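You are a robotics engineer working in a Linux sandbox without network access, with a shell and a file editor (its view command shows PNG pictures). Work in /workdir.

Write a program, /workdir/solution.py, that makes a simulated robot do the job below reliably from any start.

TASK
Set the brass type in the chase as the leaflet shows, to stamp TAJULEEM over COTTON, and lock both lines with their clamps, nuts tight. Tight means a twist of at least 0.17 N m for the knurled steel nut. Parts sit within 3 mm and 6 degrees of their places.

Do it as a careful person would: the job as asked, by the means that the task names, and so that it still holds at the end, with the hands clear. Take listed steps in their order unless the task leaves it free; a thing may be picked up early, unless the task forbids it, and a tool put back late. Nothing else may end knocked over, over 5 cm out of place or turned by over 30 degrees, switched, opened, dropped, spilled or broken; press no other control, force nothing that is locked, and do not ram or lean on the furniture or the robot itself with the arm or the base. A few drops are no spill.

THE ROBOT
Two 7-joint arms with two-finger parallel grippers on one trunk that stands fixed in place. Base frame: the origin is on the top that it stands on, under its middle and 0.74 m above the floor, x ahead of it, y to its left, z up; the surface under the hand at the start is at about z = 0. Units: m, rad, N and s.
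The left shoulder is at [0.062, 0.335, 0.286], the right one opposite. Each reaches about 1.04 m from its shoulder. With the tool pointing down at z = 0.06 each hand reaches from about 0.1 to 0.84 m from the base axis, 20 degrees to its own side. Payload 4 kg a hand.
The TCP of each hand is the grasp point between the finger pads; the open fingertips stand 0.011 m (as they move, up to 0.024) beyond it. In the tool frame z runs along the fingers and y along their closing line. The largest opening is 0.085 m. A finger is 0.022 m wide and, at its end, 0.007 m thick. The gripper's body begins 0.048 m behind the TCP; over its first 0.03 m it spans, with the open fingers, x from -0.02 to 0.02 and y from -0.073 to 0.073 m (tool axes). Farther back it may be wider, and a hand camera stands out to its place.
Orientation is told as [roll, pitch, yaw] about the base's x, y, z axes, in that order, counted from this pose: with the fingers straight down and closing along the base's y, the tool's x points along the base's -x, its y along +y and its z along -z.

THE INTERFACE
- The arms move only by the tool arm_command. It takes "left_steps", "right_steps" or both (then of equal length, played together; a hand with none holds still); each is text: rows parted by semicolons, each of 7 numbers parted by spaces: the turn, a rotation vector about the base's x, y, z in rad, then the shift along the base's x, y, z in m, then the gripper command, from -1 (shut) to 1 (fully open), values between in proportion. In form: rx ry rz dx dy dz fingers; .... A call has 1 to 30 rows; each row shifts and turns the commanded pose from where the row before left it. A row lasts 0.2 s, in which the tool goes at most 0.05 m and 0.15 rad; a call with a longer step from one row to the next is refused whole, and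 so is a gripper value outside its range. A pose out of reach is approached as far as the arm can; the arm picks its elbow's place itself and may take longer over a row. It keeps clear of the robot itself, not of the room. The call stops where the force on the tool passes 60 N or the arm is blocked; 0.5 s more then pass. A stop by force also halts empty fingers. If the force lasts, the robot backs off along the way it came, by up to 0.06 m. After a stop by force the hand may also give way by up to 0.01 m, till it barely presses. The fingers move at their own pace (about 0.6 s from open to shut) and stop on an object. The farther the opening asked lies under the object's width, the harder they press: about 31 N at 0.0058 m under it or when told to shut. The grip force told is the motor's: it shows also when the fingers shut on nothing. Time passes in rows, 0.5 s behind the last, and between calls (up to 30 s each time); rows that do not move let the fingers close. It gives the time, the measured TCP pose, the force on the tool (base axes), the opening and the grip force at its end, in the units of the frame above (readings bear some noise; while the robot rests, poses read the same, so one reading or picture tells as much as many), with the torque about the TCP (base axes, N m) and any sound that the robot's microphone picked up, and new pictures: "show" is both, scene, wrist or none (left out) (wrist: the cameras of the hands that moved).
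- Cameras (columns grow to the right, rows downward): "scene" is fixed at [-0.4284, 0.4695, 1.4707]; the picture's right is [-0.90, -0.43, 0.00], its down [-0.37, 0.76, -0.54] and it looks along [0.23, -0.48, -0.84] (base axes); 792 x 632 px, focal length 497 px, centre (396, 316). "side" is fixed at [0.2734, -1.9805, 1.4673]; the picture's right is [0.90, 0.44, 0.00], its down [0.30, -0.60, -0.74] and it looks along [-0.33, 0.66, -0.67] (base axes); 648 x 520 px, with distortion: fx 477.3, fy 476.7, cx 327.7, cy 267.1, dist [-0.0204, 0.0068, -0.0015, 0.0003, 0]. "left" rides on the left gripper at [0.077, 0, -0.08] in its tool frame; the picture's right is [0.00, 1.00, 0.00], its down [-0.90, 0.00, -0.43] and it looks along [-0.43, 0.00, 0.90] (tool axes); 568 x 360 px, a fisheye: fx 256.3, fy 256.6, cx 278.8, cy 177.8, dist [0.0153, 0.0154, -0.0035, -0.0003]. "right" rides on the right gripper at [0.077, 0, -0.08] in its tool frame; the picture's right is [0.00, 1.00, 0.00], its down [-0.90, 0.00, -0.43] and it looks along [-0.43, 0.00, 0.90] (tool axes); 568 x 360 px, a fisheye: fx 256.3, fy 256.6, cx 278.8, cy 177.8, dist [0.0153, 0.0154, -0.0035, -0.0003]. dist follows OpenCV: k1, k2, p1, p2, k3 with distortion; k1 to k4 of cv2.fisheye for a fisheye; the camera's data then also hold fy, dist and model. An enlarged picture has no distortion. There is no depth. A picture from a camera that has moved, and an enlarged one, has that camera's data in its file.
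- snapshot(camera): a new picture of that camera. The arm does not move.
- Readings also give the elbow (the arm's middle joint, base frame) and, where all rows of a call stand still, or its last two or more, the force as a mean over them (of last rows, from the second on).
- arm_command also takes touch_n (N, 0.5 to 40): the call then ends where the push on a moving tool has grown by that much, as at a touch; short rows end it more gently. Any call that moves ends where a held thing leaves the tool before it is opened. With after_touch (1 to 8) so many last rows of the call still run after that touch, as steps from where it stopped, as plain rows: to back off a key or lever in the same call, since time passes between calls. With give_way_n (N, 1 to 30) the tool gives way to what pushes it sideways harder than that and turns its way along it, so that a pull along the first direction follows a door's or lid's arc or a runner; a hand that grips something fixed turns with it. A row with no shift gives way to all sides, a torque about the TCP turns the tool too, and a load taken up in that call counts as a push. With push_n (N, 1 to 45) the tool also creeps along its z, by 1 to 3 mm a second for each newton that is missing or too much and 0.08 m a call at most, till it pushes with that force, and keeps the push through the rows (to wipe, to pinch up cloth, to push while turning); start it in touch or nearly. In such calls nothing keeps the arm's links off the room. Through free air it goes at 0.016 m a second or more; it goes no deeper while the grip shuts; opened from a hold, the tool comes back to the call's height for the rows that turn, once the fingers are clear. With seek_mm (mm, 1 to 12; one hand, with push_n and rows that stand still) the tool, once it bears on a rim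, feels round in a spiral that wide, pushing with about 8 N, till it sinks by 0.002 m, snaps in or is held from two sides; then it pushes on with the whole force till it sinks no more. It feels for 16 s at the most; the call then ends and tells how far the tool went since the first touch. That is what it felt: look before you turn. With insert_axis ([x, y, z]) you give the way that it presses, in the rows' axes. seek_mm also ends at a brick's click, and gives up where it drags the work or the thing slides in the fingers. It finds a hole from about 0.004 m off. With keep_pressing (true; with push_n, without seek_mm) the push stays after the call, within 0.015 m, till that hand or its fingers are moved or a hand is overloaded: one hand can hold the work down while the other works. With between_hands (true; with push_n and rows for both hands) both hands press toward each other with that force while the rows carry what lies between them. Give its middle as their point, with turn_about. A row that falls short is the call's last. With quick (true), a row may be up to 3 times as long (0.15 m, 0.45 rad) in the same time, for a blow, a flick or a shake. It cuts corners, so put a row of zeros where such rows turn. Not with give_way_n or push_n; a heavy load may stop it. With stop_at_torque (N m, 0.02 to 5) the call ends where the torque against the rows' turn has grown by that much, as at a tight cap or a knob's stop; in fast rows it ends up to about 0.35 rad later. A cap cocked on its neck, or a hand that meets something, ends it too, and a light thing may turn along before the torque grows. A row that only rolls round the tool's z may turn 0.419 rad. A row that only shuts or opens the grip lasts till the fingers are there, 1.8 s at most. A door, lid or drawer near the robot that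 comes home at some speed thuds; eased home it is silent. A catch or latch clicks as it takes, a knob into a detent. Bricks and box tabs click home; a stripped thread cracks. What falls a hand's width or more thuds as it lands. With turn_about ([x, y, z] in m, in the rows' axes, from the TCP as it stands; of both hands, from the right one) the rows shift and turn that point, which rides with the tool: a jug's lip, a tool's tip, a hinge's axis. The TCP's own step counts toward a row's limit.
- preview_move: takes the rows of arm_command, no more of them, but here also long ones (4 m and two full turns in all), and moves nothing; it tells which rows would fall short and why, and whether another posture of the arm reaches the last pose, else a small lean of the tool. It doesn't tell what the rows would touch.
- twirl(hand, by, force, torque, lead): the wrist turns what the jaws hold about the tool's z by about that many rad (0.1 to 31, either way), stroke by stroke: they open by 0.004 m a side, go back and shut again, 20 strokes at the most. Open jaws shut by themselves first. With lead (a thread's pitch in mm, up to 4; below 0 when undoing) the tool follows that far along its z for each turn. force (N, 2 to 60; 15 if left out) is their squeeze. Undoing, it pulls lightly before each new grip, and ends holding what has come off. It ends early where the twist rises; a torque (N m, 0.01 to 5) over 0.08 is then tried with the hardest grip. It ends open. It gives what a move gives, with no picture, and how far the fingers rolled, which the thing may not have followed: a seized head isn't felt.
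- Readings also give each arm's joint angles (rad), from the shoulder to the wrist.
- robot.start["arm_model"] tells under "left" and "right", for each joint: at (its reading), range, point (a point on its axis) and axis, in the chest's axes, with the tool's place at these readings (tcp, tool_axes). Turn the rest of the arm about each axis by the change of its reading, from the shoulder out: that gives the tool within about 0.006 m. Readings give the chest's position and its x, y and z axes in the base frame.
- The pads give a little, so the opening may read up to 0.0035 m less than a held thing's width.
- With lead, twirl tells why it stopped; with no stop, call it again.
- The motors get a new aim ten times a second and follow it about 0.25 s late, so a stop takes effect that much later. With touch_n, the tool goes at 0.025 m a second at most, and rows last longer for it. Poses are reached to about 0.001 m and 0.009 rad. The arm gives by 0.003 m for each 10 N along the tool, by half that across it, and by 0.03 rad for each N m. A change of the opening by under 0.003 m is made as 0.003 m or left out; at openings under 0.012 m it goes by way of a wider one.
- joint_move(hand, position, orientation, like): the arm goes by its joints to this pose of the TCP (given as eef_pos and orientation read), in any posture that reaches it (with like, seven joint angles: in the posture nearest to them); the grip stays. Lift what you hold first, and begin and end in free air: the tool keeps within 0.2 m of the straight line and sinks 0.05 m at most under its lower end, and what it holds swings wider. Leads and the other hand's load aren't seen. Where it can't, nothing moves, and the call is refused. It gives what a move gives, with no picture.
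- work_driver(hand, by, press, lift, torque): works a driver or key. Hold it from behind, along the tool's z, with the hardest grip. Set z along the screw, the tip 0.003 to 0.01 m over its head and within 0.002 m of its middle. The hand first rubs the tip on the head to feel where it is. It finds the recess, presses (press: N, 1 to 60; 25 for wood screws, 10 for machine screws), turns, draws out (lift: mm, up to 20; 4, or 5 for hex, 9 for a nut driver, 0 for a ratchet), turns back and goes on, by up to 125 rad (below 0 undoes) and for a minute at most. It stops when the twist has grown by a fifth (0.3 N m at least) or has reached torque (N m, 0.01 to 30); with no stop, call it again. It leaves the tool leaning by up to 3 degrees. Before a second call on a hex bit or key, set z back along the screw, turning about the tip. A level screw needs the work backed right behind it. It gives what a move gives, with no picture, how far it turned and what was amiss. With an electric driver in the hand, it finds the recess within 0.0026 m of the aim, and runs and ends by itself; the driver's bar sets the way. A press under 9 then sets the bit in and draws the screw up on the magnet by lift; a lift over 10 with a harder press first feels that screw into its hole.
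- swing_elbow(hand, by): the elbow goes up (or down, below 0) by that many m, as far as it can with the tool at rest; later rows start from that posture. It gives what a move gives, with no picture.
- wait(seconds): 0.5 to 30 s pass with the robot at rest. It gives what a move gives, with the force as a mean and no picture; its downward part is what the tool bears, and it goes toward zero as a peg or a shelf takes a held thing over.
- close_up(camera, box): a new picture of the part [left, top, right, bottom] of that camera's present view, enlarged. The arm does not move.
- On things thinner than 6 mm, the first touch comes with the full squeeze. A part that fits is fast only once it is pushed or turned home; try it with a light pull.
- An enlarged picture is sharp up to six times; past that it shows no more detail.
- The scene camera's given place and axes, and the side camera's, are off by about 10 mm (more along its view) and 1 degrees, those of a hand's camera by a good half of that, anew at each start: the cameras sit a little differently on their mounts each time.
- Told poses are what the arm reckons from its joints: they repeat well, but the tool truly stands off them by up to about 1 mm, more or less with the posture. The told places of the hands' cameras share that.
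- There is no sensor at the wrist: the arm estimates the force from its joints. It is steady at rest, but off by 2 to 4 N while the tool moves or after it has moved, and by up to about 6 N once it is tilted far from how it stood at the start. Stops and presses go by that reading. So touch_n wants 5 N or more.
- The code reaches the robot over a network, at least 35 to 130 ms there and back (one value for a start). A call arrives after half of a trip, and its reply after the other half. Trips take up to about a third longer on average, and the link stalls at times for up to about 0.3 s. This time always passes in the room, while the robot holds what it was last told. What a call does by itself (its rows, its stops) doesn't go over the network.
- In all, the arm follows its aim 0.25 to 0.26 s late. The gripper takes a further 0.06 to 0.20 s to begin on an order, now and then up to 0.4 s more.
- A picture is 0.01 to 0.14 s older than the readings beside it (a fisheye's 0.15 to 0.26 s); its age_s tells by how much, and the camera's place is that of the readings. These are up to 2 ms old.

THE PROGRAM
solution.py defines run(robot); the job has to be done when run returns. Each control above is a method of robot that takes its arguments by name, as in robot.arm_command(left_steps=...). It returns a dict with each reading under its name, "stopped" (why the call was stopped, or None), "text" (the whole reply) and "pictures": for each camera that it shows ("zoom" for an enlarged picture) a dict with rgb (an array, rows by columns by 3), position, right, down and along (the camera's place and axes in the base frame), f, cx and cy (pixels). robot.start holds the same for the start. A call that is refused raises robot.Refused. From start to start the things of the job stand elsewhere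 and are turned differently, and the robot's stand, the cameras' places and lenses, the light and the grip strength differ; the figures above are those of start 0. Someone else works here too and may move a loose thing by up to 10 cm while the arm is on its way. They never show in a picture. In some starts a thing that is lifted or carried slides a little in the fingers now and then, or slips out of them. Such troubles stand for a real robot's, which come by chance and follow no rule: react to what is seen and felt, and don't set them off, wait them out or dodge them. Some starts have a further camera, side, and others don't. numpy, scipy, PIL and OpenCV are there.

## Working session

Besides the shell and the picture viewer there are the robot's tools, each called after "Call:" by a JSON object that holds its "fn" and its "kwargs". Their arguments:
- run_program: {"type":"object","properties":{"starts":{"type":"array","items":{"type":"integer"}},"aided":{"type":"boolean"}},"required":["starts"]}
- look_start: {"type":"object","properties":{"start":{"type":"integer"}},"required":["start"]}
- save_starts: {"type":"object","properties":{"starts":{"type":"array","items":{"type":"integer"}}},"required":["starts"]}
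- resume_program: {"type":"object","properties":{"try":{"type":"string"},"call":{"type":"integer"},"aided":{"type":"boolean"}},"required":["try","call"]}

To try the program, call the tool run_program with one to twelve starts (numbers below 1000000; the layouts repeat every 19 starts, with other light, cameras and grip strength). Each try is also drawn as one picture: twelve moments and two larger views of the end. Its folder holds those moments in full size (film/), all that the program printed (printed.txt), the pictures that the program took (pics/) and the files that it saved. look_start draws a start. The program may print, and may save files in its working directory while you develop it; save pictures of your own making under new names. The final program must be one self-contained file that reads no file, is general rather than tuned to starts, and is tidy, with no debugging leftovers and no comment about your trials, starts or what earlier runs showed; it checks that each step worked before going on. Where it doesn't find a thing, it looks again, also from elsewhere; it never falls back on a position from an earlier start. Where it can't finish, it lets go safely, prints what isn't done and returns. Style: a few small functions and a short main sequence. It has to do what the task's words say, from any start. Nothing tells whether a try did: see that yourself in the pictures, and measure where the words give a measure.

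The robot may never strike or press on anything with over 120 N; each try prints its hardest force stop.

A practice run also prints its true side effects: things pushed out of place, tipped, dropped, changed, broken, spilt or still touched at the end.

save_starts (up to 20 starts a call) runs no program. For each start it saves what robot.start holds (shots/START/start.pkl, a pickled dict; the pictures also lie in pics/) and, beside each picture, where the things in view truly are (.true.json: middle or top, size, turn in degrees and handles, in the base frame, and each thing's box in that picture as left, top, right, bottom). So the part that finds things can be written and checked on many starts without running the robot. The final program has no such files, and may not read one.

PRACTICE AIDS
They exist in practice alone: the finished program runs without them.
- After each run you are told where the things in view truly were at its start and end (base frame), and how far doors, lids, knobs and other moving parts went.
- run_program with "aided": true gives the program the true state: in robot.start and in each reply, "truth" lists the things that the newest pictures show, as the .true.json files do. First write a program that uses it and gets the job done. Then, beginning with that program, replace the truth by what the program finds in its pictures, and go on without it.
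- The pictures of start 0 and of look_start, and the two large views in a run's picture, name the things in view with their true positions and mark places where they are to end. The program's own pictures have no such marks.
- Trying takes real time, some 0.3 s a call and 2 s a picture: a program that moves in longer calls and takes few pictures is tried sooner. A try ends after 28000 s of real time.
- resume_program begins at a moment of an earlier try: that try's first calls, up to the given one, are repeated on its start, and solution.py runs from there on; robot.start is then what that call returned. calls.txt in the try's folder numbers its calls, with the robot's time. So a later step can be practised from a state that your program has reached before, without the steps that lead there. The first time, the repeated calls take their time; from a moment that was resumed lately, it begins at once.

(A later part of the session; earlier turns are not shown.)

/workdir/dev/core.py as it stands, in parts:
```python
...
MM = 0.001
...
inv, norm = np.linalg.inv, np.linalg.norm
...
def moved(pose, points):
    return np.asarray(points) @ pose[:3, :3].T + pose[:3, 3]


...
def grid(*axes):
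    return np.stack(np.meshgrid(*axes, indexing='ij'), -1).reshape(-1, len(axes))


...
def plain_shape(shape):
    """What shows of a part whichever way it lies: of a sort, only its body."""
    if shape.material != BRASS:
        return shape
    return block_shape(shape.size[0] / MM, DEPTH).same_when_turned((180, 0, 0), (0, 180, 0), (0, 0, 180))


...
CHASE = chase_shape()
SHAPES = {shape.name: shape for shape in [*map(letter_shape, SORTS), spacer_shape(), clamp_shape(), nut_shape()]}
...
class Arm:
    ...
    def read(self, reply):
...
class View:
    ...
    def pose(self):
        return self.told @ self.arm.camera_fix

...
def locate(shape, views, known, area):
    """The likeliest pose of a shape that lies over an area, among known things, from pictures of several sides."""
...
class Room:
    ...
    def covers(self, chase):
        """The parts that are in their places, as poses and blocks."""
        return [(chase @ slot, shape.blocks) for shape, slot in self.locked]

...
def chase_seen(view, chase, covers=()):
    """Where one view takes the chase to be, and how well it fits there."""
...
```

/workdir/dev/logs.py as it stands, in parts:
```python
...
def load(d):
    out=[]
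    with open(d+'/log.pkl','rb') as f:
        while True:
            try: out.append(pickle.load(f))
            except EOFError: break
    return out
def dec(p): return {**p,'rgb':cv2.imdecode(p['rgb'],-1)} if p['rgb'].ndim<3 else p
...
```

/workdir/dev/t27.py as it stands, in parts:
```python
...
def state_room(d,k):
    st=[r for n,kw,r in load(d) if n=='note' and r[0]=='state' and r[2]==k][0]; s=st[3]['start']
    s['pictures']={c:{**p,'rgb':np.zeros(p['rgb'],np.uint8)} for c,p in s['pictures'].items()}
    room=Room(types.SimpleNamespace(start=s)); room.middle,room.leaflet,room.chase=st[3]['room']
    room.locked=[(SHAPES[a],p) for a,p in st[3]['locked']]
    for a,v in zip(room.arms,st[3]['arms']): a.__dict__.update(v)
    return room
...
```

```bash
cd /workdir && cat src/h_handle.py src/z_main.py
```

```text
# ---------------------------------------------------------------- choosing a hold

PITCH, TIGHT, PROBE = 1 * MM, 0.17, 0.7    # the thread, the least twist in N m, the turn that tests it
SLACK = 4 * MM    # between each open finger and the part
Plan = collections.namedtuple('Plan', 'cost arm grip width goal')


def finger_points(width, slack):
    """Points on the outside of the fingers, in the tool's frame."""
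    ys = width / 2 + slack + np.array([0, 8 * MM])
    return grid(np.linspace(-0.011, 0.011, 4), [*ys, *-ys], tip_reach(width) - np.array([0, 4, 8, 13, 19, 26]) * MM)


def hand_points(width):
    """Points on the open fingers, and a little way outside the rest of the hand."""
    links = grid([-0.022, 0.022], np.array([-1, -0.5, 0.5, 1]) * (width / 2 + 0.04), [-0.008, -0.03])
    body = [(x, y, z) for x, y in circle(0, 0, 0.05) for z in -np.arange(0.085, 0.25, 0.018)]
    return np.r_[finger_points(width, SLACK) * [1.1, 1, 1], links, HAND_POINTS[4:24] * [1.12, 1.12, 1] + [0, 0, 0.006], body]


def holds(part):
    """For each way that the hand may point: poses of the tool in the part's frame, and how poorly each holds."""
    shape = part.shape
    cloud = shape.cloud - shape.middle
    for axis, sign, angle in itertools.product(range(3), (1, -1), np.radians(np.arange(0, 360, 10))):
        y = sign * np.eye(3)[axis]
        z = Rotation.from_rotvec(angle * y).apply(np.eye(3)[axis - 1])
        if part.pose[2, :3] @ z > -0.48 or axis == 2 and shape.name == 'clamp':
            continue
        turn, width = np.c_[np.cross(y, z), y, z], shape.size[axis]
        face = (cloud[np.abs(cloud[:, axis]) < 0.76 * MM] @ turn)[:, ::2]
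        face = np.unique(face.round(5), axis=0)
        offsets = grid(np.arange(-24, 25, 1.0) * MM, face[:, 1].min() + np.arange(3, 17) * MM)
        apart = face - offsets[:, None]
        touching = (np.abs(apart[..., 0]) < 0.011) & (apart[..., 1] < 0)
        area = 2.25 * touching.sum(1) + 1e-3
        poor = 60 / area + 20 * np.abs(touching @ face[:, 0] * 2.25 / area) + 12 * np.abs(offsets[:, 0])
        poses = np.tile(frame(), (len(offsets), 1, 1))
        poses[:, :3, :3] = turn
        poses[:, :3, 3] = shape.middle + (offsets - [0, tip_reach(width)]) @ turn[:, ::2].T
        order = np.argsort(poor)[:np.sum(area > 55)]
        for spin in shape.alike[:3 if shape.name == 'nut' else 1]:
            yield spin @ poses[order], poor[order], width


def best_plan(room, part, goals, suits, extra=None):
    """The easiest way to take a part to one of the goals, which differ only in place and bearing."""
    plans = []
    for grips, poor, width in holds(part):
        fit = suits(goals[0] @ grips, width) & (all_moved(part.pose @ grips, finger_points(width, 0))[..., 2].min(1) > 0)
        if fit.any():
            fit[fit] = room.free(all_moved(part.pose @ grips[fit], hand_points(width)), part.views).all(1)
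        if fit.any():
            grip = grips[fit.argmax()]
            for arm in room.arms:
                costs = poor[fit.argmax()] + room.effort(arm, (part.pose @ grip)[None]) + room.effort(arm, goals @ grip)
                costs += room.doubt * room.chance.random(len(goals)) + (0 if extra is None else extra(goals @ grip, width))
                plans.append(Plan(costs.min(), arm, grip, width, goals[costs.argmin()]))
    for plan in sorted([plan for plan in plans if plan.cost < 8], key=lambda plan: plan.cost):
        if room.route(plan.arm, part.pose @ plan.grip, frame(0.03 * EZ) @ plan.goal @ plan.grip) is not None:
            return plan
    return None


def seating_plan(room, part, slot):
    """A plan that takes a part straight to its slot, with the hand upright and clear of the type before it."""
    def suits(tools, width):
        local = inv(room.chase @ slot) @ tools
        upright = local[:, 2, 2] < -0.999
        if part.name == 'nut':
            return upright & (norm(local[:, :2, 3], axis=1) < 0.1 * MM)
        tips = all_moved(local, finger_points(width, 0))
        return (upright & (np.abs(local[:, 1, 1]) > 0.999) & (tips[..., 0].max(1) < part.shape.high[0] - 1.5 * MM)
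                & (tips[..., 2].min(1) > (RAILS + 1.9) * MM - slot[2, 3]))

    goals = room.chase @ slot @ part.shape.alike
    plans = [best_plan(room, part, group, suits) for group in ([goals] if part.name == 'nut' else goals[:, None])]
    return min(filter(None, plans), key=lambda plan: plan.cost, default=None)


def resting_poses(part, turn_over):
    """How a part may be put down on the bench, in order of choice: upright, as it lies, or on a side."""
    up = part.pose[2, :3]
    lying = np.eye(3)[np.abs(up).argmax()] * np.sign(up[np.abs(up).argmax()])
    upright = max((pose[:3, 2] for pose in part.shape.alike), key=up.__matmul__)
    choices = [EX, EY] if turn_over or up @ upright < -0.7 else [upright, lying]
    for axis in (axis for axis in choices if np.abs(axis) @ part.shape.size < 0.03):
        pose = frame()
        pose[:3, :3] = Rotation.align_vectors([EZ], [axis])[0].as_matrix()
        corners = moved(pose, part.shape.corners)
        yield frame([*-moved(pose, part.shape.middle)[:2], -corners[:, 2].min()]) @ pose


def shifting_plan(room, part, turn_over):
    """A plan that takes a part to a bare spot near the chase."""
    view = room.look(tiles(room, [0], [-0.1])[0], 0.38, 0.2, along(-EZ))
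    if view is None:
        return None
    views = [view, view.arm.view()]
    spots = moved(room.middle, grid(np.arange(-6, 7) * 0.04, [-0.2, -0.17, -0.14, -0.11, -0.09, 0.09], [0]))
    disc = np.array([(*point, 2 * MM) for scale in (0.2, 0.45, 0.7, 1) for point in circle(0, 0, scale, 16)])
    spots = spots[room.free(spots[:, None] + disc * [*[0.022 + part.shape.size[0] / 2] * 2, 1], views).all(1)]
    hands = np.array([[frame(place + 0.04 * EZ, yaw * EZ) @ DOWN for yaw in np.arange(8) * np.pi / 4]
                      for place in [room.chase[:3, 3], *spots]])
    efforts = np.array([np.median([room.effort(arm, poses) for poses in hands], axis=1) for arm in room.arms])
    awkward = (efforts[:, :1] + efforts[:, 1:]).min(0) + 2 * norm(spots - room.chase[:3, 3], axis=1)
    sites = np.array([frame(spot, yaw * EZ) for spot in spots for yaw in np.arange(12) * np.pi / 6])

    def suits(tools, width):
        return all_moved(tools, hand_points(width))[..., 2].min(1) > BENCH_TOP + 1.5 * MM

    def extra(tools, width):
        return np.repeat(awkward, 12) + 9 * ~room.free(all_moved(tools, hand_points(width)), views).all(1)

    plans = (best_plan(room, part, sites @ rest, suits, extra) for rest in resting_poses(part, turn_over) if len(sites))
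    return next(filter(None, plans), None)


# ---------------------------------------------------------------- handling

def reach(room, arm, pose):
    if not room.travel(arm, pose):
        raise Trouble(f'the {arm.name} hand did not get there')


def backed(pose, distance):
    return pose @ frame(-distance * EZ)


def holding(plan):
    return -4 * MM < plan.arm.opening - plan.width < 1.5 * MM


def check_hold(part, plan):
    if not holding(plan):
        raise Trouble(f'the {part.name} slipped out of the fingers')


def take(room, part, plan):
    """Picks a part up, after a last look from right above it."""
    arm = plan.arm
    arm.grip = plan.width + 2 * SLACK
    reach(room, arm, backed(part.pose @ plan.grip, 0.035))
    seen = fitted(part, [arm.view(part.middle, 0.02 + part.shape.size[0] / 2)], SLIGHT)
    print('take', arm.name, round(plan.cost, 2), 'seen', round(seen.score, 2), ((seen.middle - part.middle) / MM).round(1))  # DEV
    if seen.score < 0.45:
        raise Trouble(f'the {part.name} is no longer where it was')
    goal = frame((seen.middle - part.middle) * [1, 1, 0]) @ part.pose @ plan.grip
    arm.follow([backed(goal, 0.022)], rest=0)
    arm.follow([goal], rest=2, touch_n=9)
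    if not near(arm.pose, goal, 2 * MM, 0.03):
        raise Trouble(f'the fingers met something beside the {part.name}')
    arm.set_grip(0)
    room.load = part, plan
    print('gripped', round(arm.opening / MM, 1), round(plan.width / MM, 1), (inv(goal) @ arm.pose)[:3, 3].round(4))  # DEV
    if not holding(plan):
        raise Trouble(f'the fingers missed the {part.name}')
    arm.follow([frame(0.02 * EZ) @ arm.pose], pace=0.02, rest=0)


def in_hand(room, part, plan):
    """Where the part sits in the fingers, as a picture shows it."""
    arm = plan.arm
    expected = Part(part.face, arm.pose @ inv(plan.grip))
    check_hold(part, plan)
    view = arm.view(expected.middle, 0.02 + part.shape.size[0] / 2)
    tries = [expected, match(part.face, view, expected.pose @ part.face.pose, 8 * MM)]
    return max((fitted(guess, [view], GRIPPED, on_bench=False) for guess in tries), key=lambda part: part.score)


def loosen_grip(arm):
    arm.set_grip(min(max(arm.opening, 0.012) + 2 * SLACK + 2 * MM, WIDEST))


def let_go(room, arm):
    loosen_grip(arm)
    room.load = None
    arm.follow([backed(arm.pose, 0.035)], pace=0.03)


def put_down(room, part, plan):
    """Stands the part in the hand on the bench."""
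    arm, tool = plan.arm, plan.goal @ plan.grip
    reach(room, arm, frame(0.03 * EZ) @ tool)
    check_hold(part, plan)
    arm.follow([frame(2 * MM * EZ) @ tool], touch_n=7)
    arm.feel(-EZ, 8 * MM)
    let_go(room, arm)
    room.sightings.append(Part(part.face, plan.goal, 1.0))


class Target:
    """The pose of the tool that brings the part, as it is held, into its slot; found while hovering near it."""

    def __init__(self, room, part, plan, back=0):
        arm = plan.arm
        reach(room, arm, frame((0.042 - plan.goal[2, 3]) * EZ - back * MM * room.chase[:3, 0]) @ plan.goal @ plan.grip)
        held = in_hand(room, part, plan)
        self.chase, fit = chase_below(room, arm, (held.pose, part.shape.blocks))
        slid = inv(arm.pose @ inv(plan.grip)) @ held.pose
        print('aim', round(held.score, 2), (slid[:3, 3] / MM).round(1), np.degrees(turn_of(slid)).round(1), 'chase', round(fit, 2), ((inv(room.chase) @ self.chase)[:3, 3] / MM).round(1), np.degrees(turn_of(inv(room.chase) @ self.chase)).round(2))  # DEV
        if held.score < 0.45 or fit < 0.3:
            raise Trouble(f'the {part.name} could not be made out over the chase')
        self.goal = self.chase @ inv(room.chase) @ plan.goal
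        if near(slid, frame(), 1, 0.03):
            self.tool = frame(moved(self.goal, part.shape.middle) - held.middle) @ arm.pose
        else:
            self.tool = self.goal @ inv(held.pose) @ arm.pose
        if not room.clear_of_chase(moved(self.tool, finger_points(plan.width, 0)), self.chase, 0.3 * MM).all():
            raise Trouble(f'the {part.name} has slid too far in the fingers')

    def at(self, *offset):
        """The tool's pose, shifted by some mm along the chase's axes."""
        return frame(self.chase[:3, :3] @ offset * MM) @ self.tool

    def height(self, arm):
        return (arm.pose - self.tool)[2, 3] / MM

    def report(self, arm, what):  # DEV
        print(' ', what, ((inv(self.chase) @ arm.pose - inv(self.chase) @ self.tool)[:3, 3] / MM).round(1), arm.force.round(1))  # DEV


def chase_below(room, arm, cover):
    return chase_seen(arm.view(moved(arm.pose, [0.05, 0, 0.05]), 0.1), room.chase, room.covers(room.chase) + [cover])


def lower(arm, target, x, name):
    """Lowers what the hand holds until it bears on the floor of the channel."""
    arm.follow([target.at(x, 0, 2)], touch_n=8)
    felt = arm.feel(-EZ, 8 * MM)
    target.report(arm, 'floor')  # DEV
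    if not felt or target.height(arm) > 4:
        arm.follow([target.at(x, 0, 34)])
        raise Trouble(f'the {name} did not go in')


def seat_type(room, part, plan):
    """Lowers a piece into its channel and slides it up to the piece before it."""
    arm, target, forward = plan.arm, Target(room, part, plan, back=5), room.chase[:3, 0]
    arm.follow([target.at(-5, 0, 28)])
    lower(arm, target, -5, part.name)
    height = target.height(arm) + 1.4
    arm.follow([target.at(-5, 0, height)], rest=0)
    arm.follow([target.at(-0.5, 0, height)], pace=0.003)
    arm.feel(forward, 5 * MM)
    target.report(arm, 'slid')  # DEV
    arm.follow([frame(-1 * MM * forward - 1.8 * MM * EZ) @ arm.aim])
    let_go(room, arm)


def onto_stud(room, part, plan):
    """Lowers a clamp or a nut until the stud is in its hole."""
    arm, top = plan.arm, STUD_TOP - (plan.goal - room.chase)[2, 3] / MM
    for x, y in [(0, 0), (0, 0), *circle(0, 0, 1.5, 4)]:
        target = Target(room, part, plan)
        arm.follow([target.at(x, y, top + 4)])
        arm.feel(-EZ, 9.6 * MM)
        target.report(arm, 'stud')  # DEV
        if target.height(arm) < top - 1.2 and (part.name == 'nut' or in_hand(room, part, plan).pose[2, 2] > 0.998):
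            return target
    raise Trouble(f'the {part.name} did not go onto its stud')


def seat_clamp(room, part, plan):
    lower(plan.arm, onto_stud(room, part, plan), 0, part.name)
    let_go(room, plan.arm)


def roll_range(room, arm):
    """How far back and ahead the hand can roll where it is."""
    turns = np.arange(-70, 71) / 10
    gaps = room.clearance(np.array([arm.pose @ frame(turn=turn * EZ) for turn in [0, *turns]]))
    barred = turns[(gaps[1:] < min(0.012, gaps[0] - 0.002)) | (np.abs(turns + arm.roll) > 2.85)]
    return barred[barred < 0].max() + 0.1, barred[barred > 0].min() - 0.1


def roll(arm, angle, depth=0.0, **options):
    return arm.follow([arm.aim @ frame(s * depth * EZ, s * angle * EZ) for s in np.arange(1, 9) / 8], **options)


def is_tight(arm, slack):
    """Turns on in small steps. A nut is tight when it takes the twist and the pads ride over its knurl."""
    readings = []
    for _ in range(10):
        roll(arm, PROBE / 10)
        readings.append((arm.twist - slack, arm.opening))
    twists, openings = np.transpose(readings)
    print('  twists', round(slack, 2), twists.round(2), (openings * 1e4 - 200).round())  # DEV
    return twists.max() > 1.2 * TIGHT and np.abs(np.diff(openings)).sum() > 1.2 * MM


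def seat_nut(room, part, plan):
    """Puts a nut on its stud and screws it down, stroke by stroke, until two holds in a row find it tight."""
    arm = plan.arm
    place = moved(onto_stud(room, part, plan).goal, [0, 0, 5 * MM + tip_reach(plan.width)])
    room.load, turned, proofs = None, 0.0, 0
    while proofs < 2 and turned < 14 * 2 * np.pi:
        loosen_grip(arm)
        arm.follow([frame(place - arm.aim[:3, 3]) @ arm.aim], rest=0)
        roll(arm, max(roll_range(room, arm)[0], -1.2 if proofs else -5))
        slack, stroke = arm.twist, 0.2 if proofs else np.clip(roll_range(room, arm)[1] - PROBE, 0, 4)
        arm.set_grip(0)
        check_hold(part, plan)
        roll(arm, stroke, 1 * MM + PITCH * stroke / (2 * np.pi))
        proofs = proofs + 1 if is_tight(arm, slack) else 0
        turned += stroke + PROBE
    let_go(room, arm)
    if proofs < 2:
        raise Stuck('a nut does not get tight')


# ---------------------------------------------------------------- checking

def seen_in_slot(room, face, slot, chase, view):
    """The part that a picture shows near a slot, and whether it sits right."""
    expected = Part(face, chase @ slot)
    others = [(pose, blocks) for pose, blocks in room.covers(chase) if not near(pose, expected.pose, 3 * MM, 4)]
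    seen = fitted(expected, [view], LOOSE / 2, others + [(chase, CHASE.blocks)], on_bench=False)
    off = inv(expected.pose) @ seen.pose  # DEV
    print('sits', face.shape.name, round(seen.score, 2), (off[:3, 3] / MM).round(1), np.degrees(turn_of(off)).round(1))  # DEV
    return seen.score > 0.5 and near(seen.pose, expected.pose, 2 * MM, 0.07)


def misplaced(room, placed):
    """Which of some parts, given as faces and slots, do not show in their slots from any of several sides."""
    for sight in ([0, 0.2, -1], [0.3, -0.2, -1], [-0.3, 0, -1]):
        unseen, placed = list(placed), []
        while unseen:
            point = (room.chase @ unseen[0][1])[:3, 3] + 0.02 * EZ
            wide = room.look(point, LOOK, 0.11, along(room.chase[:3, :3] @ sight))
            close = [item for item in unseen if norm((room.chase @ item[1])[:3, 3] - point) < 0.065]
            unseen = [item for item in unseen if all(item is not other for other in close)]
            if wide:
                chase, view = chase_seen(wide, room.chase, room.covers(room.chase))[0], wide.arm.view(point, 0.07)
                close = [item for item in close if not seen_in_slot(room, *item, chase, view)]
            placed += close
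    return placed


def sits_right(room, part, plan):
    """Whether the part shows in its slot, from where the hand is or else from farther off."""
    slot, (chase, _) = inv(room.chase) @ plan.goal, chase_below(room, plan.arm, (plan.goal, part.shape.blocks))
    view = plan.arm.view(moved(plan.goal, part.shape.middle), 0.02 + part.shape.size[0] / 2)
    return seen_in_slot(room, part.face, slot, chase, view) or not misplaced(room, [(part.face, slot)])


# ---------------------------------------------------------------- the job

LINES = {CHANNEL: [*'TAJULEEM'], -CHANNEL: ['spacer', *'COTTON', 'spacer']}
ATTEMPTS = 12
PLAY = 0.15    # mm left between neighbours


def slots():
    """Each part's name and its pose in the chase, in the leaflet's order."""
    places = []
    for y, names in LINES.items():
        widths = np.array([SHAPES[name].size[0] / MM + PLAY for name in names])
        places += [(name, x, y, FLOOR) for name, x in zip(names, STOP - widths.cumsum() + widths / 2)]
    places += [('clamp', STUD - HOLE, y, FLOOR) for y in LINES] + [('nut', STUD, y, FLOOR + TAIL) for y in LINES]
    return [(name, frame(np.multiply(place, MM))) for name, *place in places]


def empty_hand(room):
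    """After a mishap: puts back what is still in the fingers, and draws the hand up."""
    if room.load:
        part, plan = room.load
        try:
            check_hold(part, plan)
            put_down(room, part, plan._replace(goal=part.pose))
        except Trouble:
            let_go(room, plan.arm)
    for arm in room.arms:
        if arm.pose[2, 3] < SWEEP:
            arm.follow([backed(arm.pose, 0.035)], pace=0.03)


def stand_clear(room):
    with contextlib.suppress(Trouble, room.robot.Refused):
        empty_hand(room)
        for arm in room.arms:
            if room.chase is not None and not arm.parked:
                room.park(arm)


def shift(room, part, turn_over):
    plan = shifting_plan(room, part, turn_over)
    print('shift', turn_over, plan and plan.goal[:3, 3].round(3))  # DEV
    if plan is None:
        raise Trouble(f'there is no way to take hold of the {part.name}')
    take(room, part, plan)
    put_down(room, part, plan)


def set_part(room, name, slot):
    """Brings one part to its slot, by way of a bare spot if the hand can't do it in one go."""
    seat = {'clamp': seat_clamp, 'nut': seat_nut}.get(name, seat_type)
    failures, unread = 0, 0
    for _ in range(ATTEMPTS):
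        part, room.doubt = find(room, name), 0.15 * failures
        try:
            plan = part.name == name and failures % 4 < 3 and seating_plan(room, part, slot)
            if not plan:
                failures += failures % 4 == 3
                shift(room, part, turn_over=part.name == 'block' and unread % 2)
                unread += part.name == 'block'
                continue
            take(room, part, plan)
            seat(room, part, plan)
            if not sits_right(room, part, plan):
                raise (Stuck if name == 'nut' else Trouble)(f'the {name} does not sit right')
            room.locked.append((part.shape, slot))
            return
        except Trouble as trouble:
            print('Trying again:', trouble)
            failures += 1
            empty_hand(room)
            survey(room, [part.middle])
    raise Stuck(f'the {name} could not be set')


def get_ready(room):
    find_chase(room)
    for arm in room.arms:
        arm.usable = calibrate(room, arm) or calibrate(room, arm)
    if room.chase is None:
        raise Stuck('the chase could not be measured')


def run(robot):
    room = Room(robot)
    try:
        get_ready(room)
        for name, slot in slots():
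            set_part(room, name, slot)
        wrong = misplaced(room, [(shape.faces[0], slot) for shape, slot in room.locked])
        print('Out of place: ' + ', '.join(face.shape.name for face, _ in wrong) if wrong else 'Both lines are locked.')
    except (Stuck, Trouble, robot.Refused) as reason:
        print(f'Stopped, as {reason}. Not done:', ', '.join(name for name, _ in slots()[len(room.locked):]))
    stand_clear(room)
```

```bash
cd /workdir && cat dev/build.sh dev/logger.py dev/try1.py dev/exp5.py dev/t27.py dev/state.py dev/brief.sh dev/ed.py dev/logs.py; ls runs | tail -20
```

```text
#!/bin/bash
# usage: build.sh [tail]  -> core.py (clean) and solution.py (clean + dev tail)
cd /workdir
cat src/*.py > dev/core.py
if [ -n "$1" ]; then cat dev/core.py dev/logger.py dev/$1 > solution.py; else cp dev/core.py solution.py; fi
python3 -m py_compile solution.py && wc -l dev/core.py


import pickle as _pickle, time as _time
class Logged:
    """dev only: records every call and reply"""
    def __init__(self, robot):
        self._r = robot; self.start = robot.start; self.Refused = robot.Refused
        self._f = open('log.pkl', 'wb'); self.n = 0; self.truth = robot.start.get('truth')
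        self._put('start', {}, robot.start)
    def _put(self, name, kw, reply):
        if isinstance(reply, dict):
            reply = dict(reply)
            reply['pictures'] = {c: {**p, 'rgb': cv2.imencode('.png', p['rgb'])[1]} for c, p in reply.get('pictures', {}).items()}
        _pickle.dump((name, kw, reply), self._f); self._f.flush()
    def note(self, *what): _pickle.dump(('note', {}, what), self._f); self._f.flush()
    def __getattr__(self, name):
        def call(**kw):
            self.n += 1
            try: reply = getattr(self._r, name)(**kw)
            except self.Refused as e:
                self._put(name, kw, str(e)); raise
            self._put(name, kw, reply); self.last = reply
            if reply.get('truth'): self.truth = reply['truth']
            return reply
        return call


def save_state(room, k):
    start = dict(room.robot.start); start.pop('truth', None)
    start['pictures'] = {c: {**p, 'rgb': p['rgb'].shape} for c, p in start['pictures'].items()}
    room.robot.note('state', room.robot.n, k, dict(
        start=start, room=(room.middle, room.leaflet, room.chase), locked=[(s.name, p) for s, p in room.locked],
        sightings=[(FACES.index(p.face), p.pose, p.score) for p in room.sightings],
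        arms=[{a: getattr(arm, a) for a in ('camera_fix', 'bench_colour', 'grip', 'parked', 'aim', 'usable')} for arm in room.arms]))


def resumed(robot):
    import base64, zlib
    n, k, state = _pickle.loads(zlib.decompress(base64.b64decode(STATE)))
    now, start = robot.start, state['start']
    start['pictures'] = {c: {**p, 'rgb': np.zeros(p['rgb'], np.uint8)} for c, p in start['pictures'].items()}
    class Shim:
        def __getattr__(self, name): return start if name == 'start' else getattr(robot, name)
    room = _Room(Logged(Shim())); room.robot.n = n
    room.middle, room.leaflet, room.chase = state['room']
    room.locked = [(SHAPES[s], p) for s, p in state['locked']]
    room.sightings = [Part(FACES[f], p, s) for f, p, s in state['sightings']]
    for arm, values in zip(room.arms, state['arms']):
        arm.read(now); arm.__dict__.update(values)
    return room, k
STATE = None


_run, _Room, _get_ready, _set_part, _slots = run, Room, get_ready, set_part, slots
def Room(robot):
    return resumed(robot)[0] if STATE else _Room(Logged(robot))
def get_ready(room):
    if not STATE: _get_ready(room)
def set_part(room, name, slot):
    k = [i for i, (_, s) in enumerate(_slots()) if np.allclose(s, slot)][0]
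    if k < len(room.locked): return
    print('==', k, name, 'call', room.robot.n, 'cpu', round(_time.process_time())); save_state(room, k)
    _set_part(room, name, slot)
    if k == 19: print('== 20 call', room.robot.n); save_state(room, 20)
def run(robot):
    _run(robot)
    print(' ' * 3000)


_Room = Room
def run(robot):
    room, k = resumed(robot); robot = room.robot; S = slots(); rng = np.random.default_rng(k)
    for j in DROPS:
        name, slot = S[j]
        part = find(room, name); plan = seating_plan(room, part, slot)
        if not plan: print('no plan', name); continue
        take(room, part, plan); arm = plan.arm
        hover = frame((0.042 - plan.goal[2, 3]) * EZ - 5 * MM * room.chase[:3, 0]) @ plan.goal @ plan.grip
        off = room.chase[:3, :3] @ np.array(DROPS[j]) * MM
        try:
            reach(room, arm, frame(off) @ hover @ frame(turn=rng.normal(size=3) * [0.02, 0.1, 0.25]))
            arm.grip = plan.width + 6 * MM
            arm.follow([frame(rng.normal(size=3) * [0.012, 0.012, 0]) @ arm.aim], pace=0.008)
        except Trouble as t: print(t)
        let_go(room, arm)
        robot.note('drop', robot.n, name)
        mid = moved(room.chase, [0, 0, 0.02])
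        for sight in ([0, 0, -1], [0.45, 0.3, -1], [-0.45, 0.3, -1]):
            room.look(mid, 0.33, 0.125, along(room.chase[:3, :3] @ sight, 4))
import sys,time; sys.path.insert(0,'/workdir/dev')
from logs import *
def state_room(d,k):
    st=[r for n,kw,r in load(d) if n=='note' and r[0]=='state' and r[2]==k][0]; s=st[3]['start']
    s['pictures']={c:{**p,'rgb':np.zeros(p['rgb'],np.uint8)} for c,p in s['pictures'].items()}
    room=Room(types.SimpleNamespace(start=s)); room.middle,room.leaflet,room.chase=st[3]['room']
    room.locked=[(SHAPES[a],p) for a,p in st[3]['locked']]
    for a,v in zip(room.arms,st[3]['arms']): a.__dict__.update(v)
    return room
if __name__=='__main__':
  room=state_room('runs/026_start0',12); arms={a.name:a for a in room.arms}
  sets=[]
  for name,kw,r in load('runs/027_start0')[1:]:
    if name=='note': sets.append((r[2],[]))
    elif isinstance(r,dict):
        if 'left_eef_pos' in r: [a.read(r) for a in room.arms]
        if name=='close_up' and sets and len(sets[-1][1])<3: sets[-1][1].append(View(arms[kw['camera']],dec(r['pictures']['zoom'])))
  known=[(CHASE,room.chase)]+[(s,room.chase@p) for s,p in room.locked]
  area=moved(room.chase,grid(np.arange(-110,111,0.8),np.arange(-60,61,0.8),[24])*MM)
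  ims=[]
  for name,views in sets:
    t=time.time()
    for v in views:
        seen,fit=chase_seen(v,room.chase,room.covers(room.chase)); v.told=room.chase@inv(seen)@v.told
    shape=plain_shape(SHAPES[name])
    P=locate(shape,views,known,area); p=P[0]
    print(name,round(time.time()-t,1),'s',[(round(float(q.score),2),round(float(q.edges),2)) for q in P[:20:4]],(moved(inv(room.chase),p.middle)/MM).round(1),p.pose[2,:3].round(2))
    for v in views:
        im=cv2.resize(bgr(v),None,fx=3,fy=3,interpolation=cv2.INTER_CUBIC)
        for q in v.pixels(moved(p.pose,shape.points[showing(v,p.pose,shape)])): cv2.circle(im,tuple(np.int32(np.round(q*3+1))),2,(0,0,255),-1)
        c=np.int32(v.pixels(p.middle)*3); h=150 if name!='clamp' else 260; im=cv2.copyMakeBorder(im,h,h,h,h,0)[c[1]:c[1]+2*h,c[0]:c[0]+2*h]; ims.append(cv2.resize(im,(270,270),interpolation=cv2.INTER_AREA))
    known.append((shape,p.pose))
  mont(ims,6,'/workdir/m1.png')
# usage: state.py run k  -> appends STATE for slot k to solution.py, prints the call number
import sys,pickle,base64,zlib
f=open(f'/workdir/runs/{sys.argv[1]}/log.pkl','rb'); k=int(sys.argv[2]); got=None
while True:
    try: name,kw,r=pickle.load(f)
    except EOFError: break
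    if name=='note' and r[0]=='state' and r[2]==k: got=r[1:]; break
open('/workdir/solution.py','a').write(f'\nSTATE = {base64.b64encode(zlib.compress(pickle.dumps(got)))!r}\n'); print('call',got[0])
#!/bin/bash
# one line per slot, plus mishaps
for d in "$@"; do echo "#### $d"; grep -E "^==|Trying|^shift|Stopped|Out of|Both|calibration|Error|Traceback|-> None" runs/$d/printed.txt | sed -e 's/^== \([0-9]*\) \([A-Za-z]*\) call \([0-9]*\).*/\1\2@\3/' | tr '\n' ';' | cut -c1-2600; echo; done
def sub(f,a,b):
    f='/workdir/'+f; s=open(f).read(); assert s.count(a)==1,(f,a,s.count(a)); open(f,'w').write(s.replace(a,b))
def cut(f,a,b,new):
    f='/workdir/'+f; s=open(f).read(); i=s.index(a); j=s.index(b,i) if b else len(s); open(f,'w').write(s[:i]+new+s[j:])
import pickle,cv2,types,numpy as np,sys,glob,os
sys.path.insert(0,'/workdir/dev')
from mont import mont
import core
from core import *
def load(d):
    out=[]
    with open(d+'/log.pkl','rb') as f:
        while True:
            try: out.append(pickle.load(f))
            except EOFError: break
    return out
def dec(p): return {**p,'rgb':cv2.imdecode(p['rgb'],-1)} if p['rgb'].ndim<3 else p
def replay(d):
    """returns arms, list of (tag, view), notes"""
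    L=load(d); s=L[0][2]; s['pictures']={c:dec(p) for c,p in s['pictures'].items()}
    rb=types.SimpleNamespace(start=s); arms={h:Arm(rb,h) for h in('left','right')}
    views=[['start',View(arms[h],s['pictures'][h])] for h in arms]; notes=[]
    for n,(name,kw,r) in enumerate(L[1:]):
        if name=='note':
            notes.append(r)
            if isinstance(r[0],str) and views[-1][0] is None: views[-1][0]=r[0]; views[-1][1].note=r
        elif isinstance(r,dict):
            if 'left_eef_pos' in r:
                for a in arms.values(): a.read(r)
            if name in('close_up','snapshot') and kw['camera'] in arms:
                v=View(arms[kw['camera']],dec(list(r['pictures'].values())[0])); v.truth=r.get('truth'); views.append([None,v])
    return arms,views,notes
def bgr(v): return v.picture['rgb'][:,:,::-1].copy()
def resumed_views(d,first=0,last=10**9):
    """views of a run with state notes, numbered by call; arms get their calibration"""
    L=load(d); st=[r for n,k,r in L if n=='note' and r[0]=='state'][0]; s=st[3]['start']
    s['pictures']={c:{**p,'rgb':np.zeros(p['rgb'],np.uint8)} for c,p in s['pictures'].items()}
    room=Room(types.SimpleNamespace(start=s)); room.middle,room.leaflet,room.chase=st[3]['room']
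    arms={a.name:a for a in room.arms}
    for a,v in zip(room.arms,st[3]['arms']): a.__dict__.update(v)
    n=st[1]-[i for i,x in enumerate(x for x in L[1:] if x[0]!='note' or x[2] is st) if x[2] is st][0]; V={}
    for name,kw,r in L[1:]:
        if name=='note': continue
        n+=1
        if not isinstance(r,dict): continue
        if 'left_eef_pos' in r:
            for a in arms.values(): a.read(r)
        if name in('close_up','snapshot') and first<=n<=last: V[n]=View(arms[kw['camera']],dec(list(r['pictures'].values())[0])); V[n].truth=r.get('truth')
    return room,V
def sheet(V,cols=4,size=(320,320),out='/workdir/m1.png'):
    ims=[]
    for n,v in V.items():
        im=cv2.resize(bgr(v) if hasattr(v,'picture') else v,size,interpolation=cv2.INTER_AREA); cv2.putText(im,str(n),(4,18),0,.6,(0,255,255),2); ims.append(im)
    mont(ims,cols,out)
def overlay(v,shape,pose,im=None,col=(0,0,255)):
    im=bgr(v) if im is None else im
    for p in v.pixels(moved(pose,shape.points[showing(v,pose,shape)])): cv2.circle(im,tuple(np.int32(np.round(p))),2,col,-1)
    return im
011_start2
012_start2
013_start2
014_start2
015_start2
016_start2
017_start2
018_start2
019_start2
020_start2
021_start2
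022_start2
023_start2
024_start2
025_start2
026_start0
026_start1
026_start3
026_start4
027_start0
```

View /workdir/m1.png

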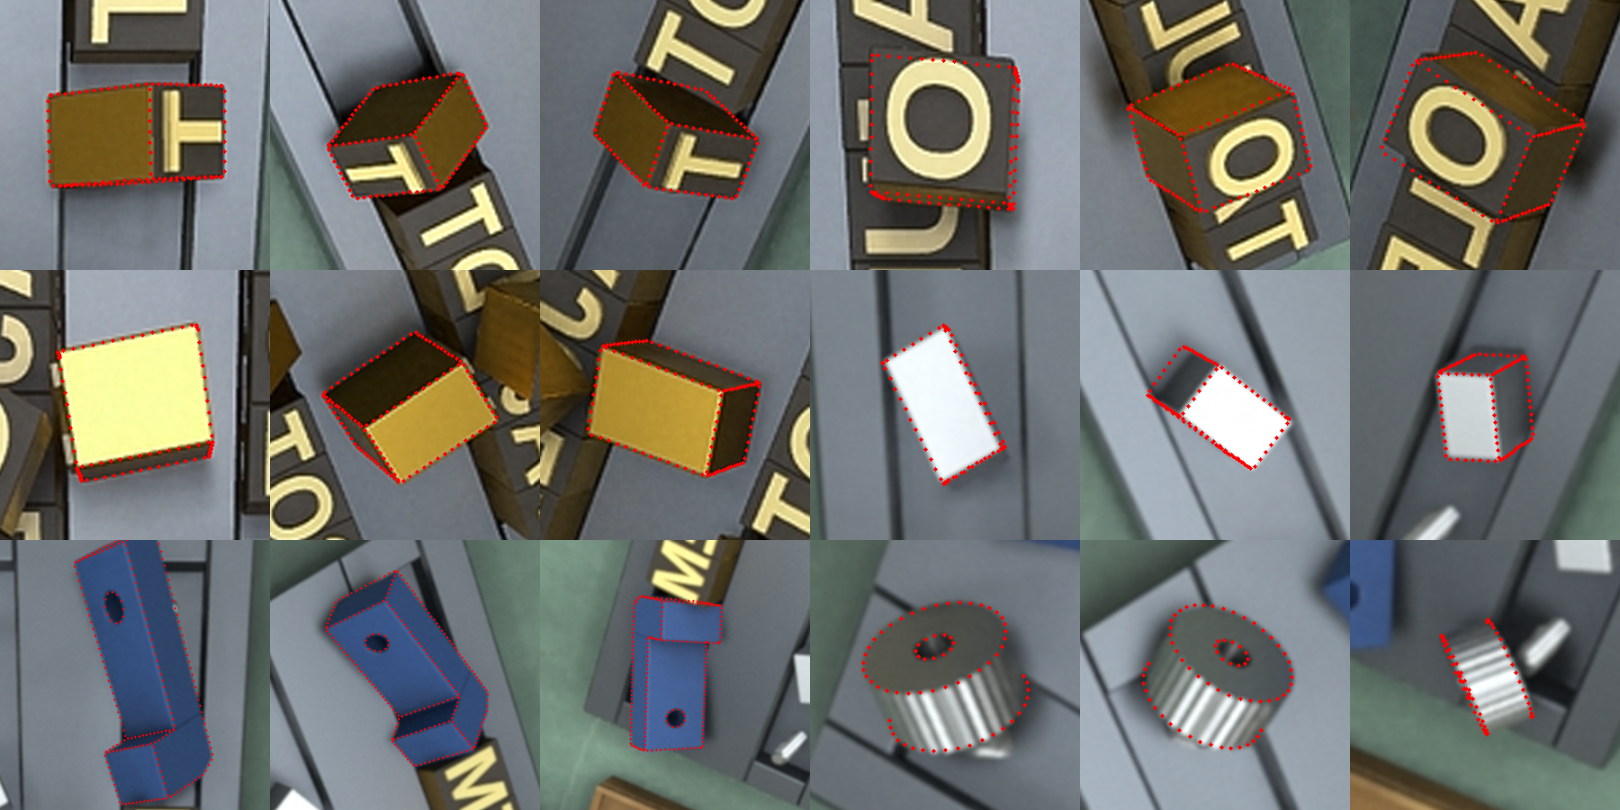

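```bash
cd /workdir && ls runs/026_start4 runs/026_start4/film | head -30; bash dev/brief.sh 026_start1 026_start4; cat > dev/t28.py <<'E'
import sys,time; sys.path.insert(0,'/workdir/dev')
from t27 import *
room=state_room('runs/026_start0',12); arms={a.name:a for a in room.arms}
sets=[]
for name,kw,r in load('runs/027_start0')[1:]:
    if name=='note': sets.append((r[2],[]))
    elif isinstance(r,dict):
        if 'left_eef_pos' in r: [a.read(r) for a in room.arms]
        if name=='close_up' and sets and len(sets[-1][1])<3: sets[-1][1].append(View(arms[kw['camera']],dec(r['pictures']['zoom'])))
known=[(CHASE,room.chase)]+[(s,room.chase@p) for s,p in room.locked]
area=moved(room.chase,grid(np.arange(-110,111,0.8),np.arange(-60,61,0.8),[24])*MM)
name,views=sets[0]
for v in views:
    seen,fit=chase_seen(v,room.chase,room.covers(room.chase)); v.told=room.chase@inv(seen)@v.told
shape=plain_shape(SHAPES[name]); p=locate(shape,views,known,area)[0]; known.append((shape,p.pose)); print(p.score,p.edges)
for n in ['J','T','M','spacer','clamp','nut']:
    P=locate(plain_shape(SHAPES[n]),views,known,area); p=P[0]
    print(n,[(round(float(q.score),2),round(float(q.edges),2)) for q in P[:3]],(moved(inv(room.chase),p.middle)/MM).round(1),p.pose[2,:3].round(2))
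E
dev/build.sh; python3 dev/t28.py; python3 dev/t27.py
```

```text
runs/026_start4:
calls.txt
film
film.png
log.pkl
pics
printed.txt
solution.py

runs/026_start4/film:
00_0s.png
01_53s.png
02_115s.png
03_183s.png
04_287s.png
05_445s.png
06_683s.png
07_841s.png
08_1038s.png
09_1277s.png
10_1576s.png
11_1870s.png
#### 026_start1
left calibration [0.514 0.505] [-3.6 -0.8  3.6] [ 0.28  0.04 -0.9 ];right calibration [0.626 0.618] [  0.4  -1.4 -13.5] [0.01 0.1  0.1 ];0T@26;1A@74;2J@101;3U@129;4L@157;5E@185;Trying again: the E has slid too far in the fingers;6E@237;Trying again: the E slipped out of the fingers;shift False [ 0.409 -0.089  0.008];Trying again: the E is no longer where it was;shift False [ 0.371 -0.094  0.008];Trying again: the E is no longer where it was;shift False [ 0.409 -0.099  0.008];Trying again: the E is no longer where it was;shift False [ 0.331 -0.074  0.008];Trying again: the E is no longer where it was;shift False [ 0.409 -0.089  0.008];Trying again: the E is no longer where it was;shift False [ 0.32  -0.063  0.008];Trying again: the E is no longer where it was;shift False [ 0.489 -0.089  0.008];Trying again: the E is no longer where it was;shift False [ 0.485 -0.085  0.008];Trying again: the E is no longer where it was;shift False [ 0.371 -0.094  0.008];Trying again: the E is no longer where it was;shift False [ 0.32  -0.063  0.008];Trying again: the E is no longer where it was;shift False [ 0.491 -0.154  0.008];Trying again: the E is no longer where it was;Stopped, as the E could not be set. Not done: E, M, spacer, C, O, T, T, O, N, spacer, clamp, clamp, nut, nut;

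#### 026_start4
left calibration [0.563 0.554] [-0.6 -1.7 -6. ] [0.37 0.13 0.2 ];right calibration [0.569 0.561] [6.9 1.1 3.7] [ 0.12 -0.24 -0.26];0T@28;1A@77;2J@107;shift False [ 0.254 -0.004  0.001];3U@157;Trying again: the U slipped out of the fingers;shift False [0.174 0.116 0.001];4L@274;5E@302;6E@332;7M@363;shift False [0.254 0.076 0.001];Trying again: the M slipped out of the fingers;8spacer@429;shift False [0.254 0.046 0.011];shift False [ 0.434 -0.044  0.001];9C@505;shift False [ 0.243 -0.004  0.011];shift False [ 0.234 -0.044  0.001];10O@594;11T@624;12T@652;shift False [ 0.434 -0.044  0.001];13O@716;14N@744;15spacer@773;16clamp@800;17clamp@832;Trying again: the clamp did not go onto its stud;Trying again: the clamp did not go in;Trying again: the clamp could not be made out over the chase;shift False [0.254 0.076 0.001];Trying again: the clamp did not go onto its stud;Trying again: the clamp did not go in;Trying again: the clamp did not go in;shift False [0.234 0.156 0.001];Trying again: the clamp did not go onto its stud;Trying again: the clamp did not go onto its stud;Trying again: the clamp slipped out of the fingers;shift False [0.204 0.156 0.001];Stopped, as the clamp could not be set. Not done: clamp, nut, nut;

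1542 dev/core.py
0.6310074107570612 0.7053517466776184
J [(0.35, 0.25), (0.34, 0.25), (0.33, 0.25)] [31.2 69.   6.8] [-0.34 -0.59 -0.73]
T [(0.32, 0.24), (0.32, 0.26), (0.32, 0.24)] [28.2 68.2  8.2] [ 0.34 -0.84 -0.42]
M [(0.33, 0.17), (0.31, 0.27), (0.31, 0.28)] [24.1 67.1  8.1] [-0.33 -0.32 -0.89]
spacer [(0.35, 0.25), (0.34, 0.23), (0.33, 0.24)] [30.4 69.1  7.5] [-0.34 -0.59 -0.73]
clamp [(0.37, 0.22), (0.36, 0.16), (0.34, 0.25)] [22.8 69.2  2.8] [-0.66 -0.67 -0.35]
nut [(0.41, 0.3), (0.41, 0.3), (0.39, 0.31)] [30.2 70.4  6.2] [-0.91 -0.22  0.34]
T 9.6 s [(0.63, 0.71), (0.62, 0.55), (0.62, 0.54), (0.62, 0.54), (0.61, 0.49)] [ 17.9 -27.2  21.9] [-0.   -0.67  0.74]
O 10.5 s [(0.45, 0.48), (0.35, 0.35), (0.33, 0.27), (0.31, 0.37), (0.27, 0.16)] [45.5 19.4 42.6] [-0.06 -1.   -0.01]
N 10.5 s [(0.67, 0.73), (0.67, 0.73), (0.67, 0.73), (0.62, 0.48), (0.57, 0.42)] [43.8  2.3 27.6] [-0.   -0.01 -1.  ]
spacer 9.3 s [(0.58, 0.48), (0.57, 0.52), (0.55, 0.42), (0.55, 0.47), (0.54, 0.43)] [-37.1 -27.4  18.1] [-0.01 -0.99 -0.11]
clamp 29.7 s [(0.66, 0.59), (0.43, 0.24), (0.37, 0.15), (0.35, 0.17), (0.32, 0.15)] [-60.   17.9  27.6] [-0.27  0.79  0.56]
nut 5.0 s [(0.45, 0.5), (0.37, 0.26), (0.36, 0.26), (0.34, 0.27), (0.32, 0.24)] [-81.  -20.3  27.1] [-0.79 -0.19  0.58]
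```

View /workdir/start0/pics/000_scene.png

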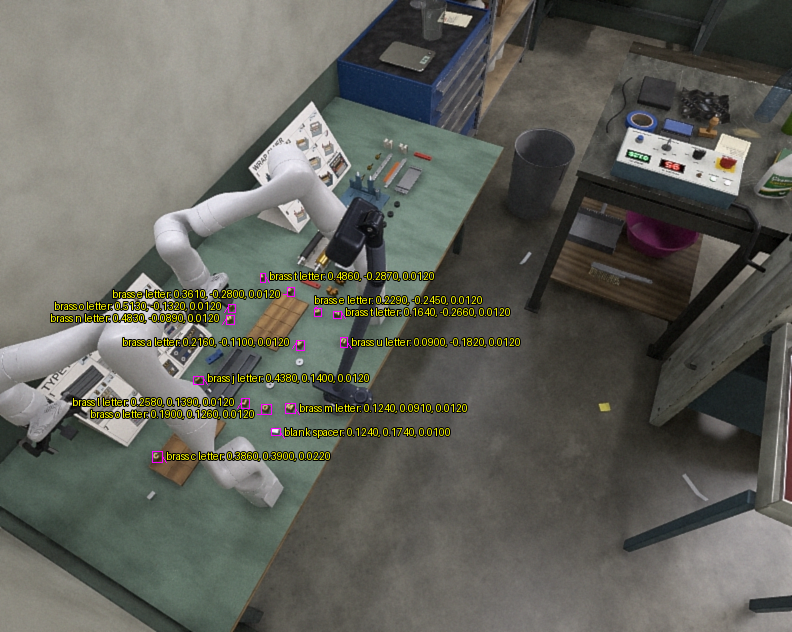

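```bash
cd /workdir && for n in spacer clamp nut; do grep -h "^sits $n" runs/026_start*/printed.txt runs/02[0-5]_start2/printed.txt | awk '{print $3}' | tr '\n' ' '; echo " <- $n"; done; grep -h "^sits [A-Z] " runs/026_start*/printed.txt | awk '{print $3}' | sort | tr '\n' ' '; echo; grep -h "^take" runs/026_start*/printed.txt | awk '{print $5}' | sort | tr '\n' ' '; echo; sed -n '/== 15/,/== 16/p' runs/026_start4/printed.txt; grep -B6 -A3 "slipped\|slid too" runs/026_start4/printed.txt runs/026_start1/printed.txt | cut -d- -f2- | cut -c1-150 | head -70
```

```text
0.79 0.79 0.89 0.95 0.86 0.63 0.92 0.91  <- spacer
0.74 0.68 0.75 0.69 0.7 0.6 0.65  <- clamp
0.82 0.81 0.83 0.76 0.77 0.79 0.78 0.75  <- nut
0.71 0.75 0.76 0.76 0.77 0.77 0.77 0.77 0.78 0.79 0.79 0.79 0.79 0.79 0.8 0.8 0.81 0.81 0.81 0.81 0.82 0.82 0.82 0.83 0.83 0.84 0.84 0.84 0.84 0.84 0.84 0.84 0.84 0.84 0.84 0.84 0.84 0.85 0.86 0.86 0.86 0.86 0.86 0.86 0.86 0.87 0.87 0.87 0.88 0.88 0.89 0.89 0.89 0.89 
0.37 0.37 0.37 0.38 0.38 0.38 0.38 0.38 0.38 0.38 0.38 0.41 0.42 0.42 0.42 0.42 0.42 0.43 0.43 0.43 0.7 0.75 0.77 0.79 0.79 0.8 0.8 0.8 0.8 0.81 0.81 0.81 0.82 0.82 0.82 0.83 0.83 0.83 0.83 0.84 0.84 0.84 0.85 0.85 0.85 0.85 0.85 0.86 0.86 0.86 0.86 0.86 0.86 0.87 0.87 0.87 0.87 0.87 0.87 0.88 0.88 0.88 0.88 0.89 0.89 0.89 0.89 0.89 0.89 0.89 0.89 0.89 0.9 0.9 0.9 0.9 0.9 0.9 0.9 0.9 0.91 0.91 0.91 0.91 0.91 0.91 0.91 0.91 0.91 0.91 0.91 0.92 0.92 0.92 0.92 0.92 0.93 0.93 0.94 
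== 15 spacer call 773 cpu 88
examined spacer [0.343 0.298 0.014] 0.93 -> ('spacer', np.float64(0.91))
take left 1.45 seen 0.93 [-0.2 -0.6 -0.3]
gripped 20.7 20.8 [-0.0003  0.0002 -0.0004]
aim 0.77 [ 0.6 -0.5 -1.5] [ 0.  -1.3 -0. ] chase 0.6 [0.9 0.1 0.1] [-0.03 -0.05  0.01]
  floor [-4.9  0.7  3.2] [2.5 0.8 4.6]
  slid [ 1.2 -0.   4.7] [ 0.1  1.8 -0.3]
sits spacer 0.63 [-0.4 -0.5  0.2] [-2.3  0.2  1.6]
== 16 clamp call 800 cpu 91
  slid [ 0.2 -0.1  1.7] [ 1.1  3.5 -0.4]
sits J 0.82 [0.2 0.1 0.6] [-0.3 -0.4 -0. ]
== 3 U call 157 cpu 29
examined U [0.217 0.073 0.015] 0.9 -> ('U', np.float64(0.91))
take left 1.03 seen 0.9 [0.1 0.4 0.1]
gripped 20.7 20.8 [ 0.0001 -0.0004 -0.    ]
runs/026_start4/printed.txt:Trying again: the U slipped out of the fingers
examined block [0.425 0.297 0.014] 0.9 -> ('C', np.float64(0.75))
examined block [ 0.252 -0.091  0.01 ] 0.78 -> ('T', np.float64(0.82))
examined block [0.265 0.049 0.014] 0.77 -> ('U', np.float64(0.67))
-
shift False [0.254 0.076 0.001]
take right 1.42 seen 0.9 [-1.6 -0.3  0.7]
gripped 19.6 19.3 [-0.0003  0.0003 -0.0006]
examined M [0.254 0.076 0.012] 1.0 -> ('M', np.float64(0.91))
take right 0.49 seen 0.93 [0.7 0.3 0.1]
gripped 20.7 20.8 [-0.0002  0.0003  0.0002]
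runs/026_start4/printed.txt:Trying again: the M slipped out of the fingers
examined M [0.346 0.099 0.015] 0.91 -> ('M', np.float64(0.89))
take right 0.49 seen 0.91 [-0.   0.2 -0.2]
gripped 20.7 20.8 [ 0.0002 -0.0002  0.0002]
-
aim 0.78 [-1.2 -1.   0.4] [ 0.1  1.3 -0. ] chase 0.5 [ 0.6 -0.4  0.9] [0.02 0.06 0.09]
  stud [-0.4 -1.2 20.5] [2.  3.2 4.4]
Trying again: the clamp did not go onto its stud
examined clamp [0.233 0.157 0.011] 1.0 -> ('clamp', np.float64(0.83))
take right 2.36 seen 0.87 [0.1 0.1 0.2]
gripped 21.2 20.8 [ 0.0002 -0.0001  0.0001]
runs/026_start4/printed.txt:Trying again: the clamp slipped out of the fingers
examined clamp [0.277 0.125 0.014] 0.89 -> ('clamp', np.float64(0.82))
shift False [0.204 0.156 0.001]
take right 1.31 seen 0.79 [ 0.8 -0.7  0.2]
-
sits L 0.85 [-0.4 -0.1  0.7] [ 0.2  0.2 -0.1]
== 5 E call 185 cpu 29
examined E [ 0.515 -0.116  0.015] 0.95 -> ('E', np.float64(0.91))
take right 0.95 seen 0.91 [-0.3  0.3  0.2]
gripped 20.7 20.8 [-0.0001  0.0001  0.0001]
aim 0.81 [-1.4  0.1 -0.1] [-0.1  0.   0. ] chase 0.68 [-0.2  0.2  0.2] [-0.06  0.08  0.2 ]
runs/026_start1/printed.txt:Trying again: the E has slid too far in the fingers
examined E [ 0.515 -0.116  0.012] 1.0 -> ('E', np.float64(0.9))
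take right 0.94 seen 0.91 [-0.4  0.2  0.2]
gripped 20.7 20.8 [-0.0003  0.0002 -0.0004]
-
  slid [-0.4  0.5  1.8] [-4.1 -1.3  1.3]
sits E 0.84 [-0.7  0.1  0.1] [-0.4  0.1 -0.6]
== 6 E call 237 cpu 34
examined E [ 0.535 -0.271  0.015] 0.95 -> ('E', np.float64(0.91))
take right 0.84 seen 0.92 [ 0.5 -0.9  0.2]
gripped 20.7 20.8 [-0.0004 -0.0002  0.0001]
runs/026_start1/printed.txt:Trying again: the E slipped out of the fingers
examined block [ 0.162 -0.096  0.014] 0.87 -> ('T', np.float64(0.83))
examined block [ 0.461 -0.209  0.01 ] 0.77 -> ('E', np.float64(0.71))
shift False [ 0.409 -0.089  0.008]
```

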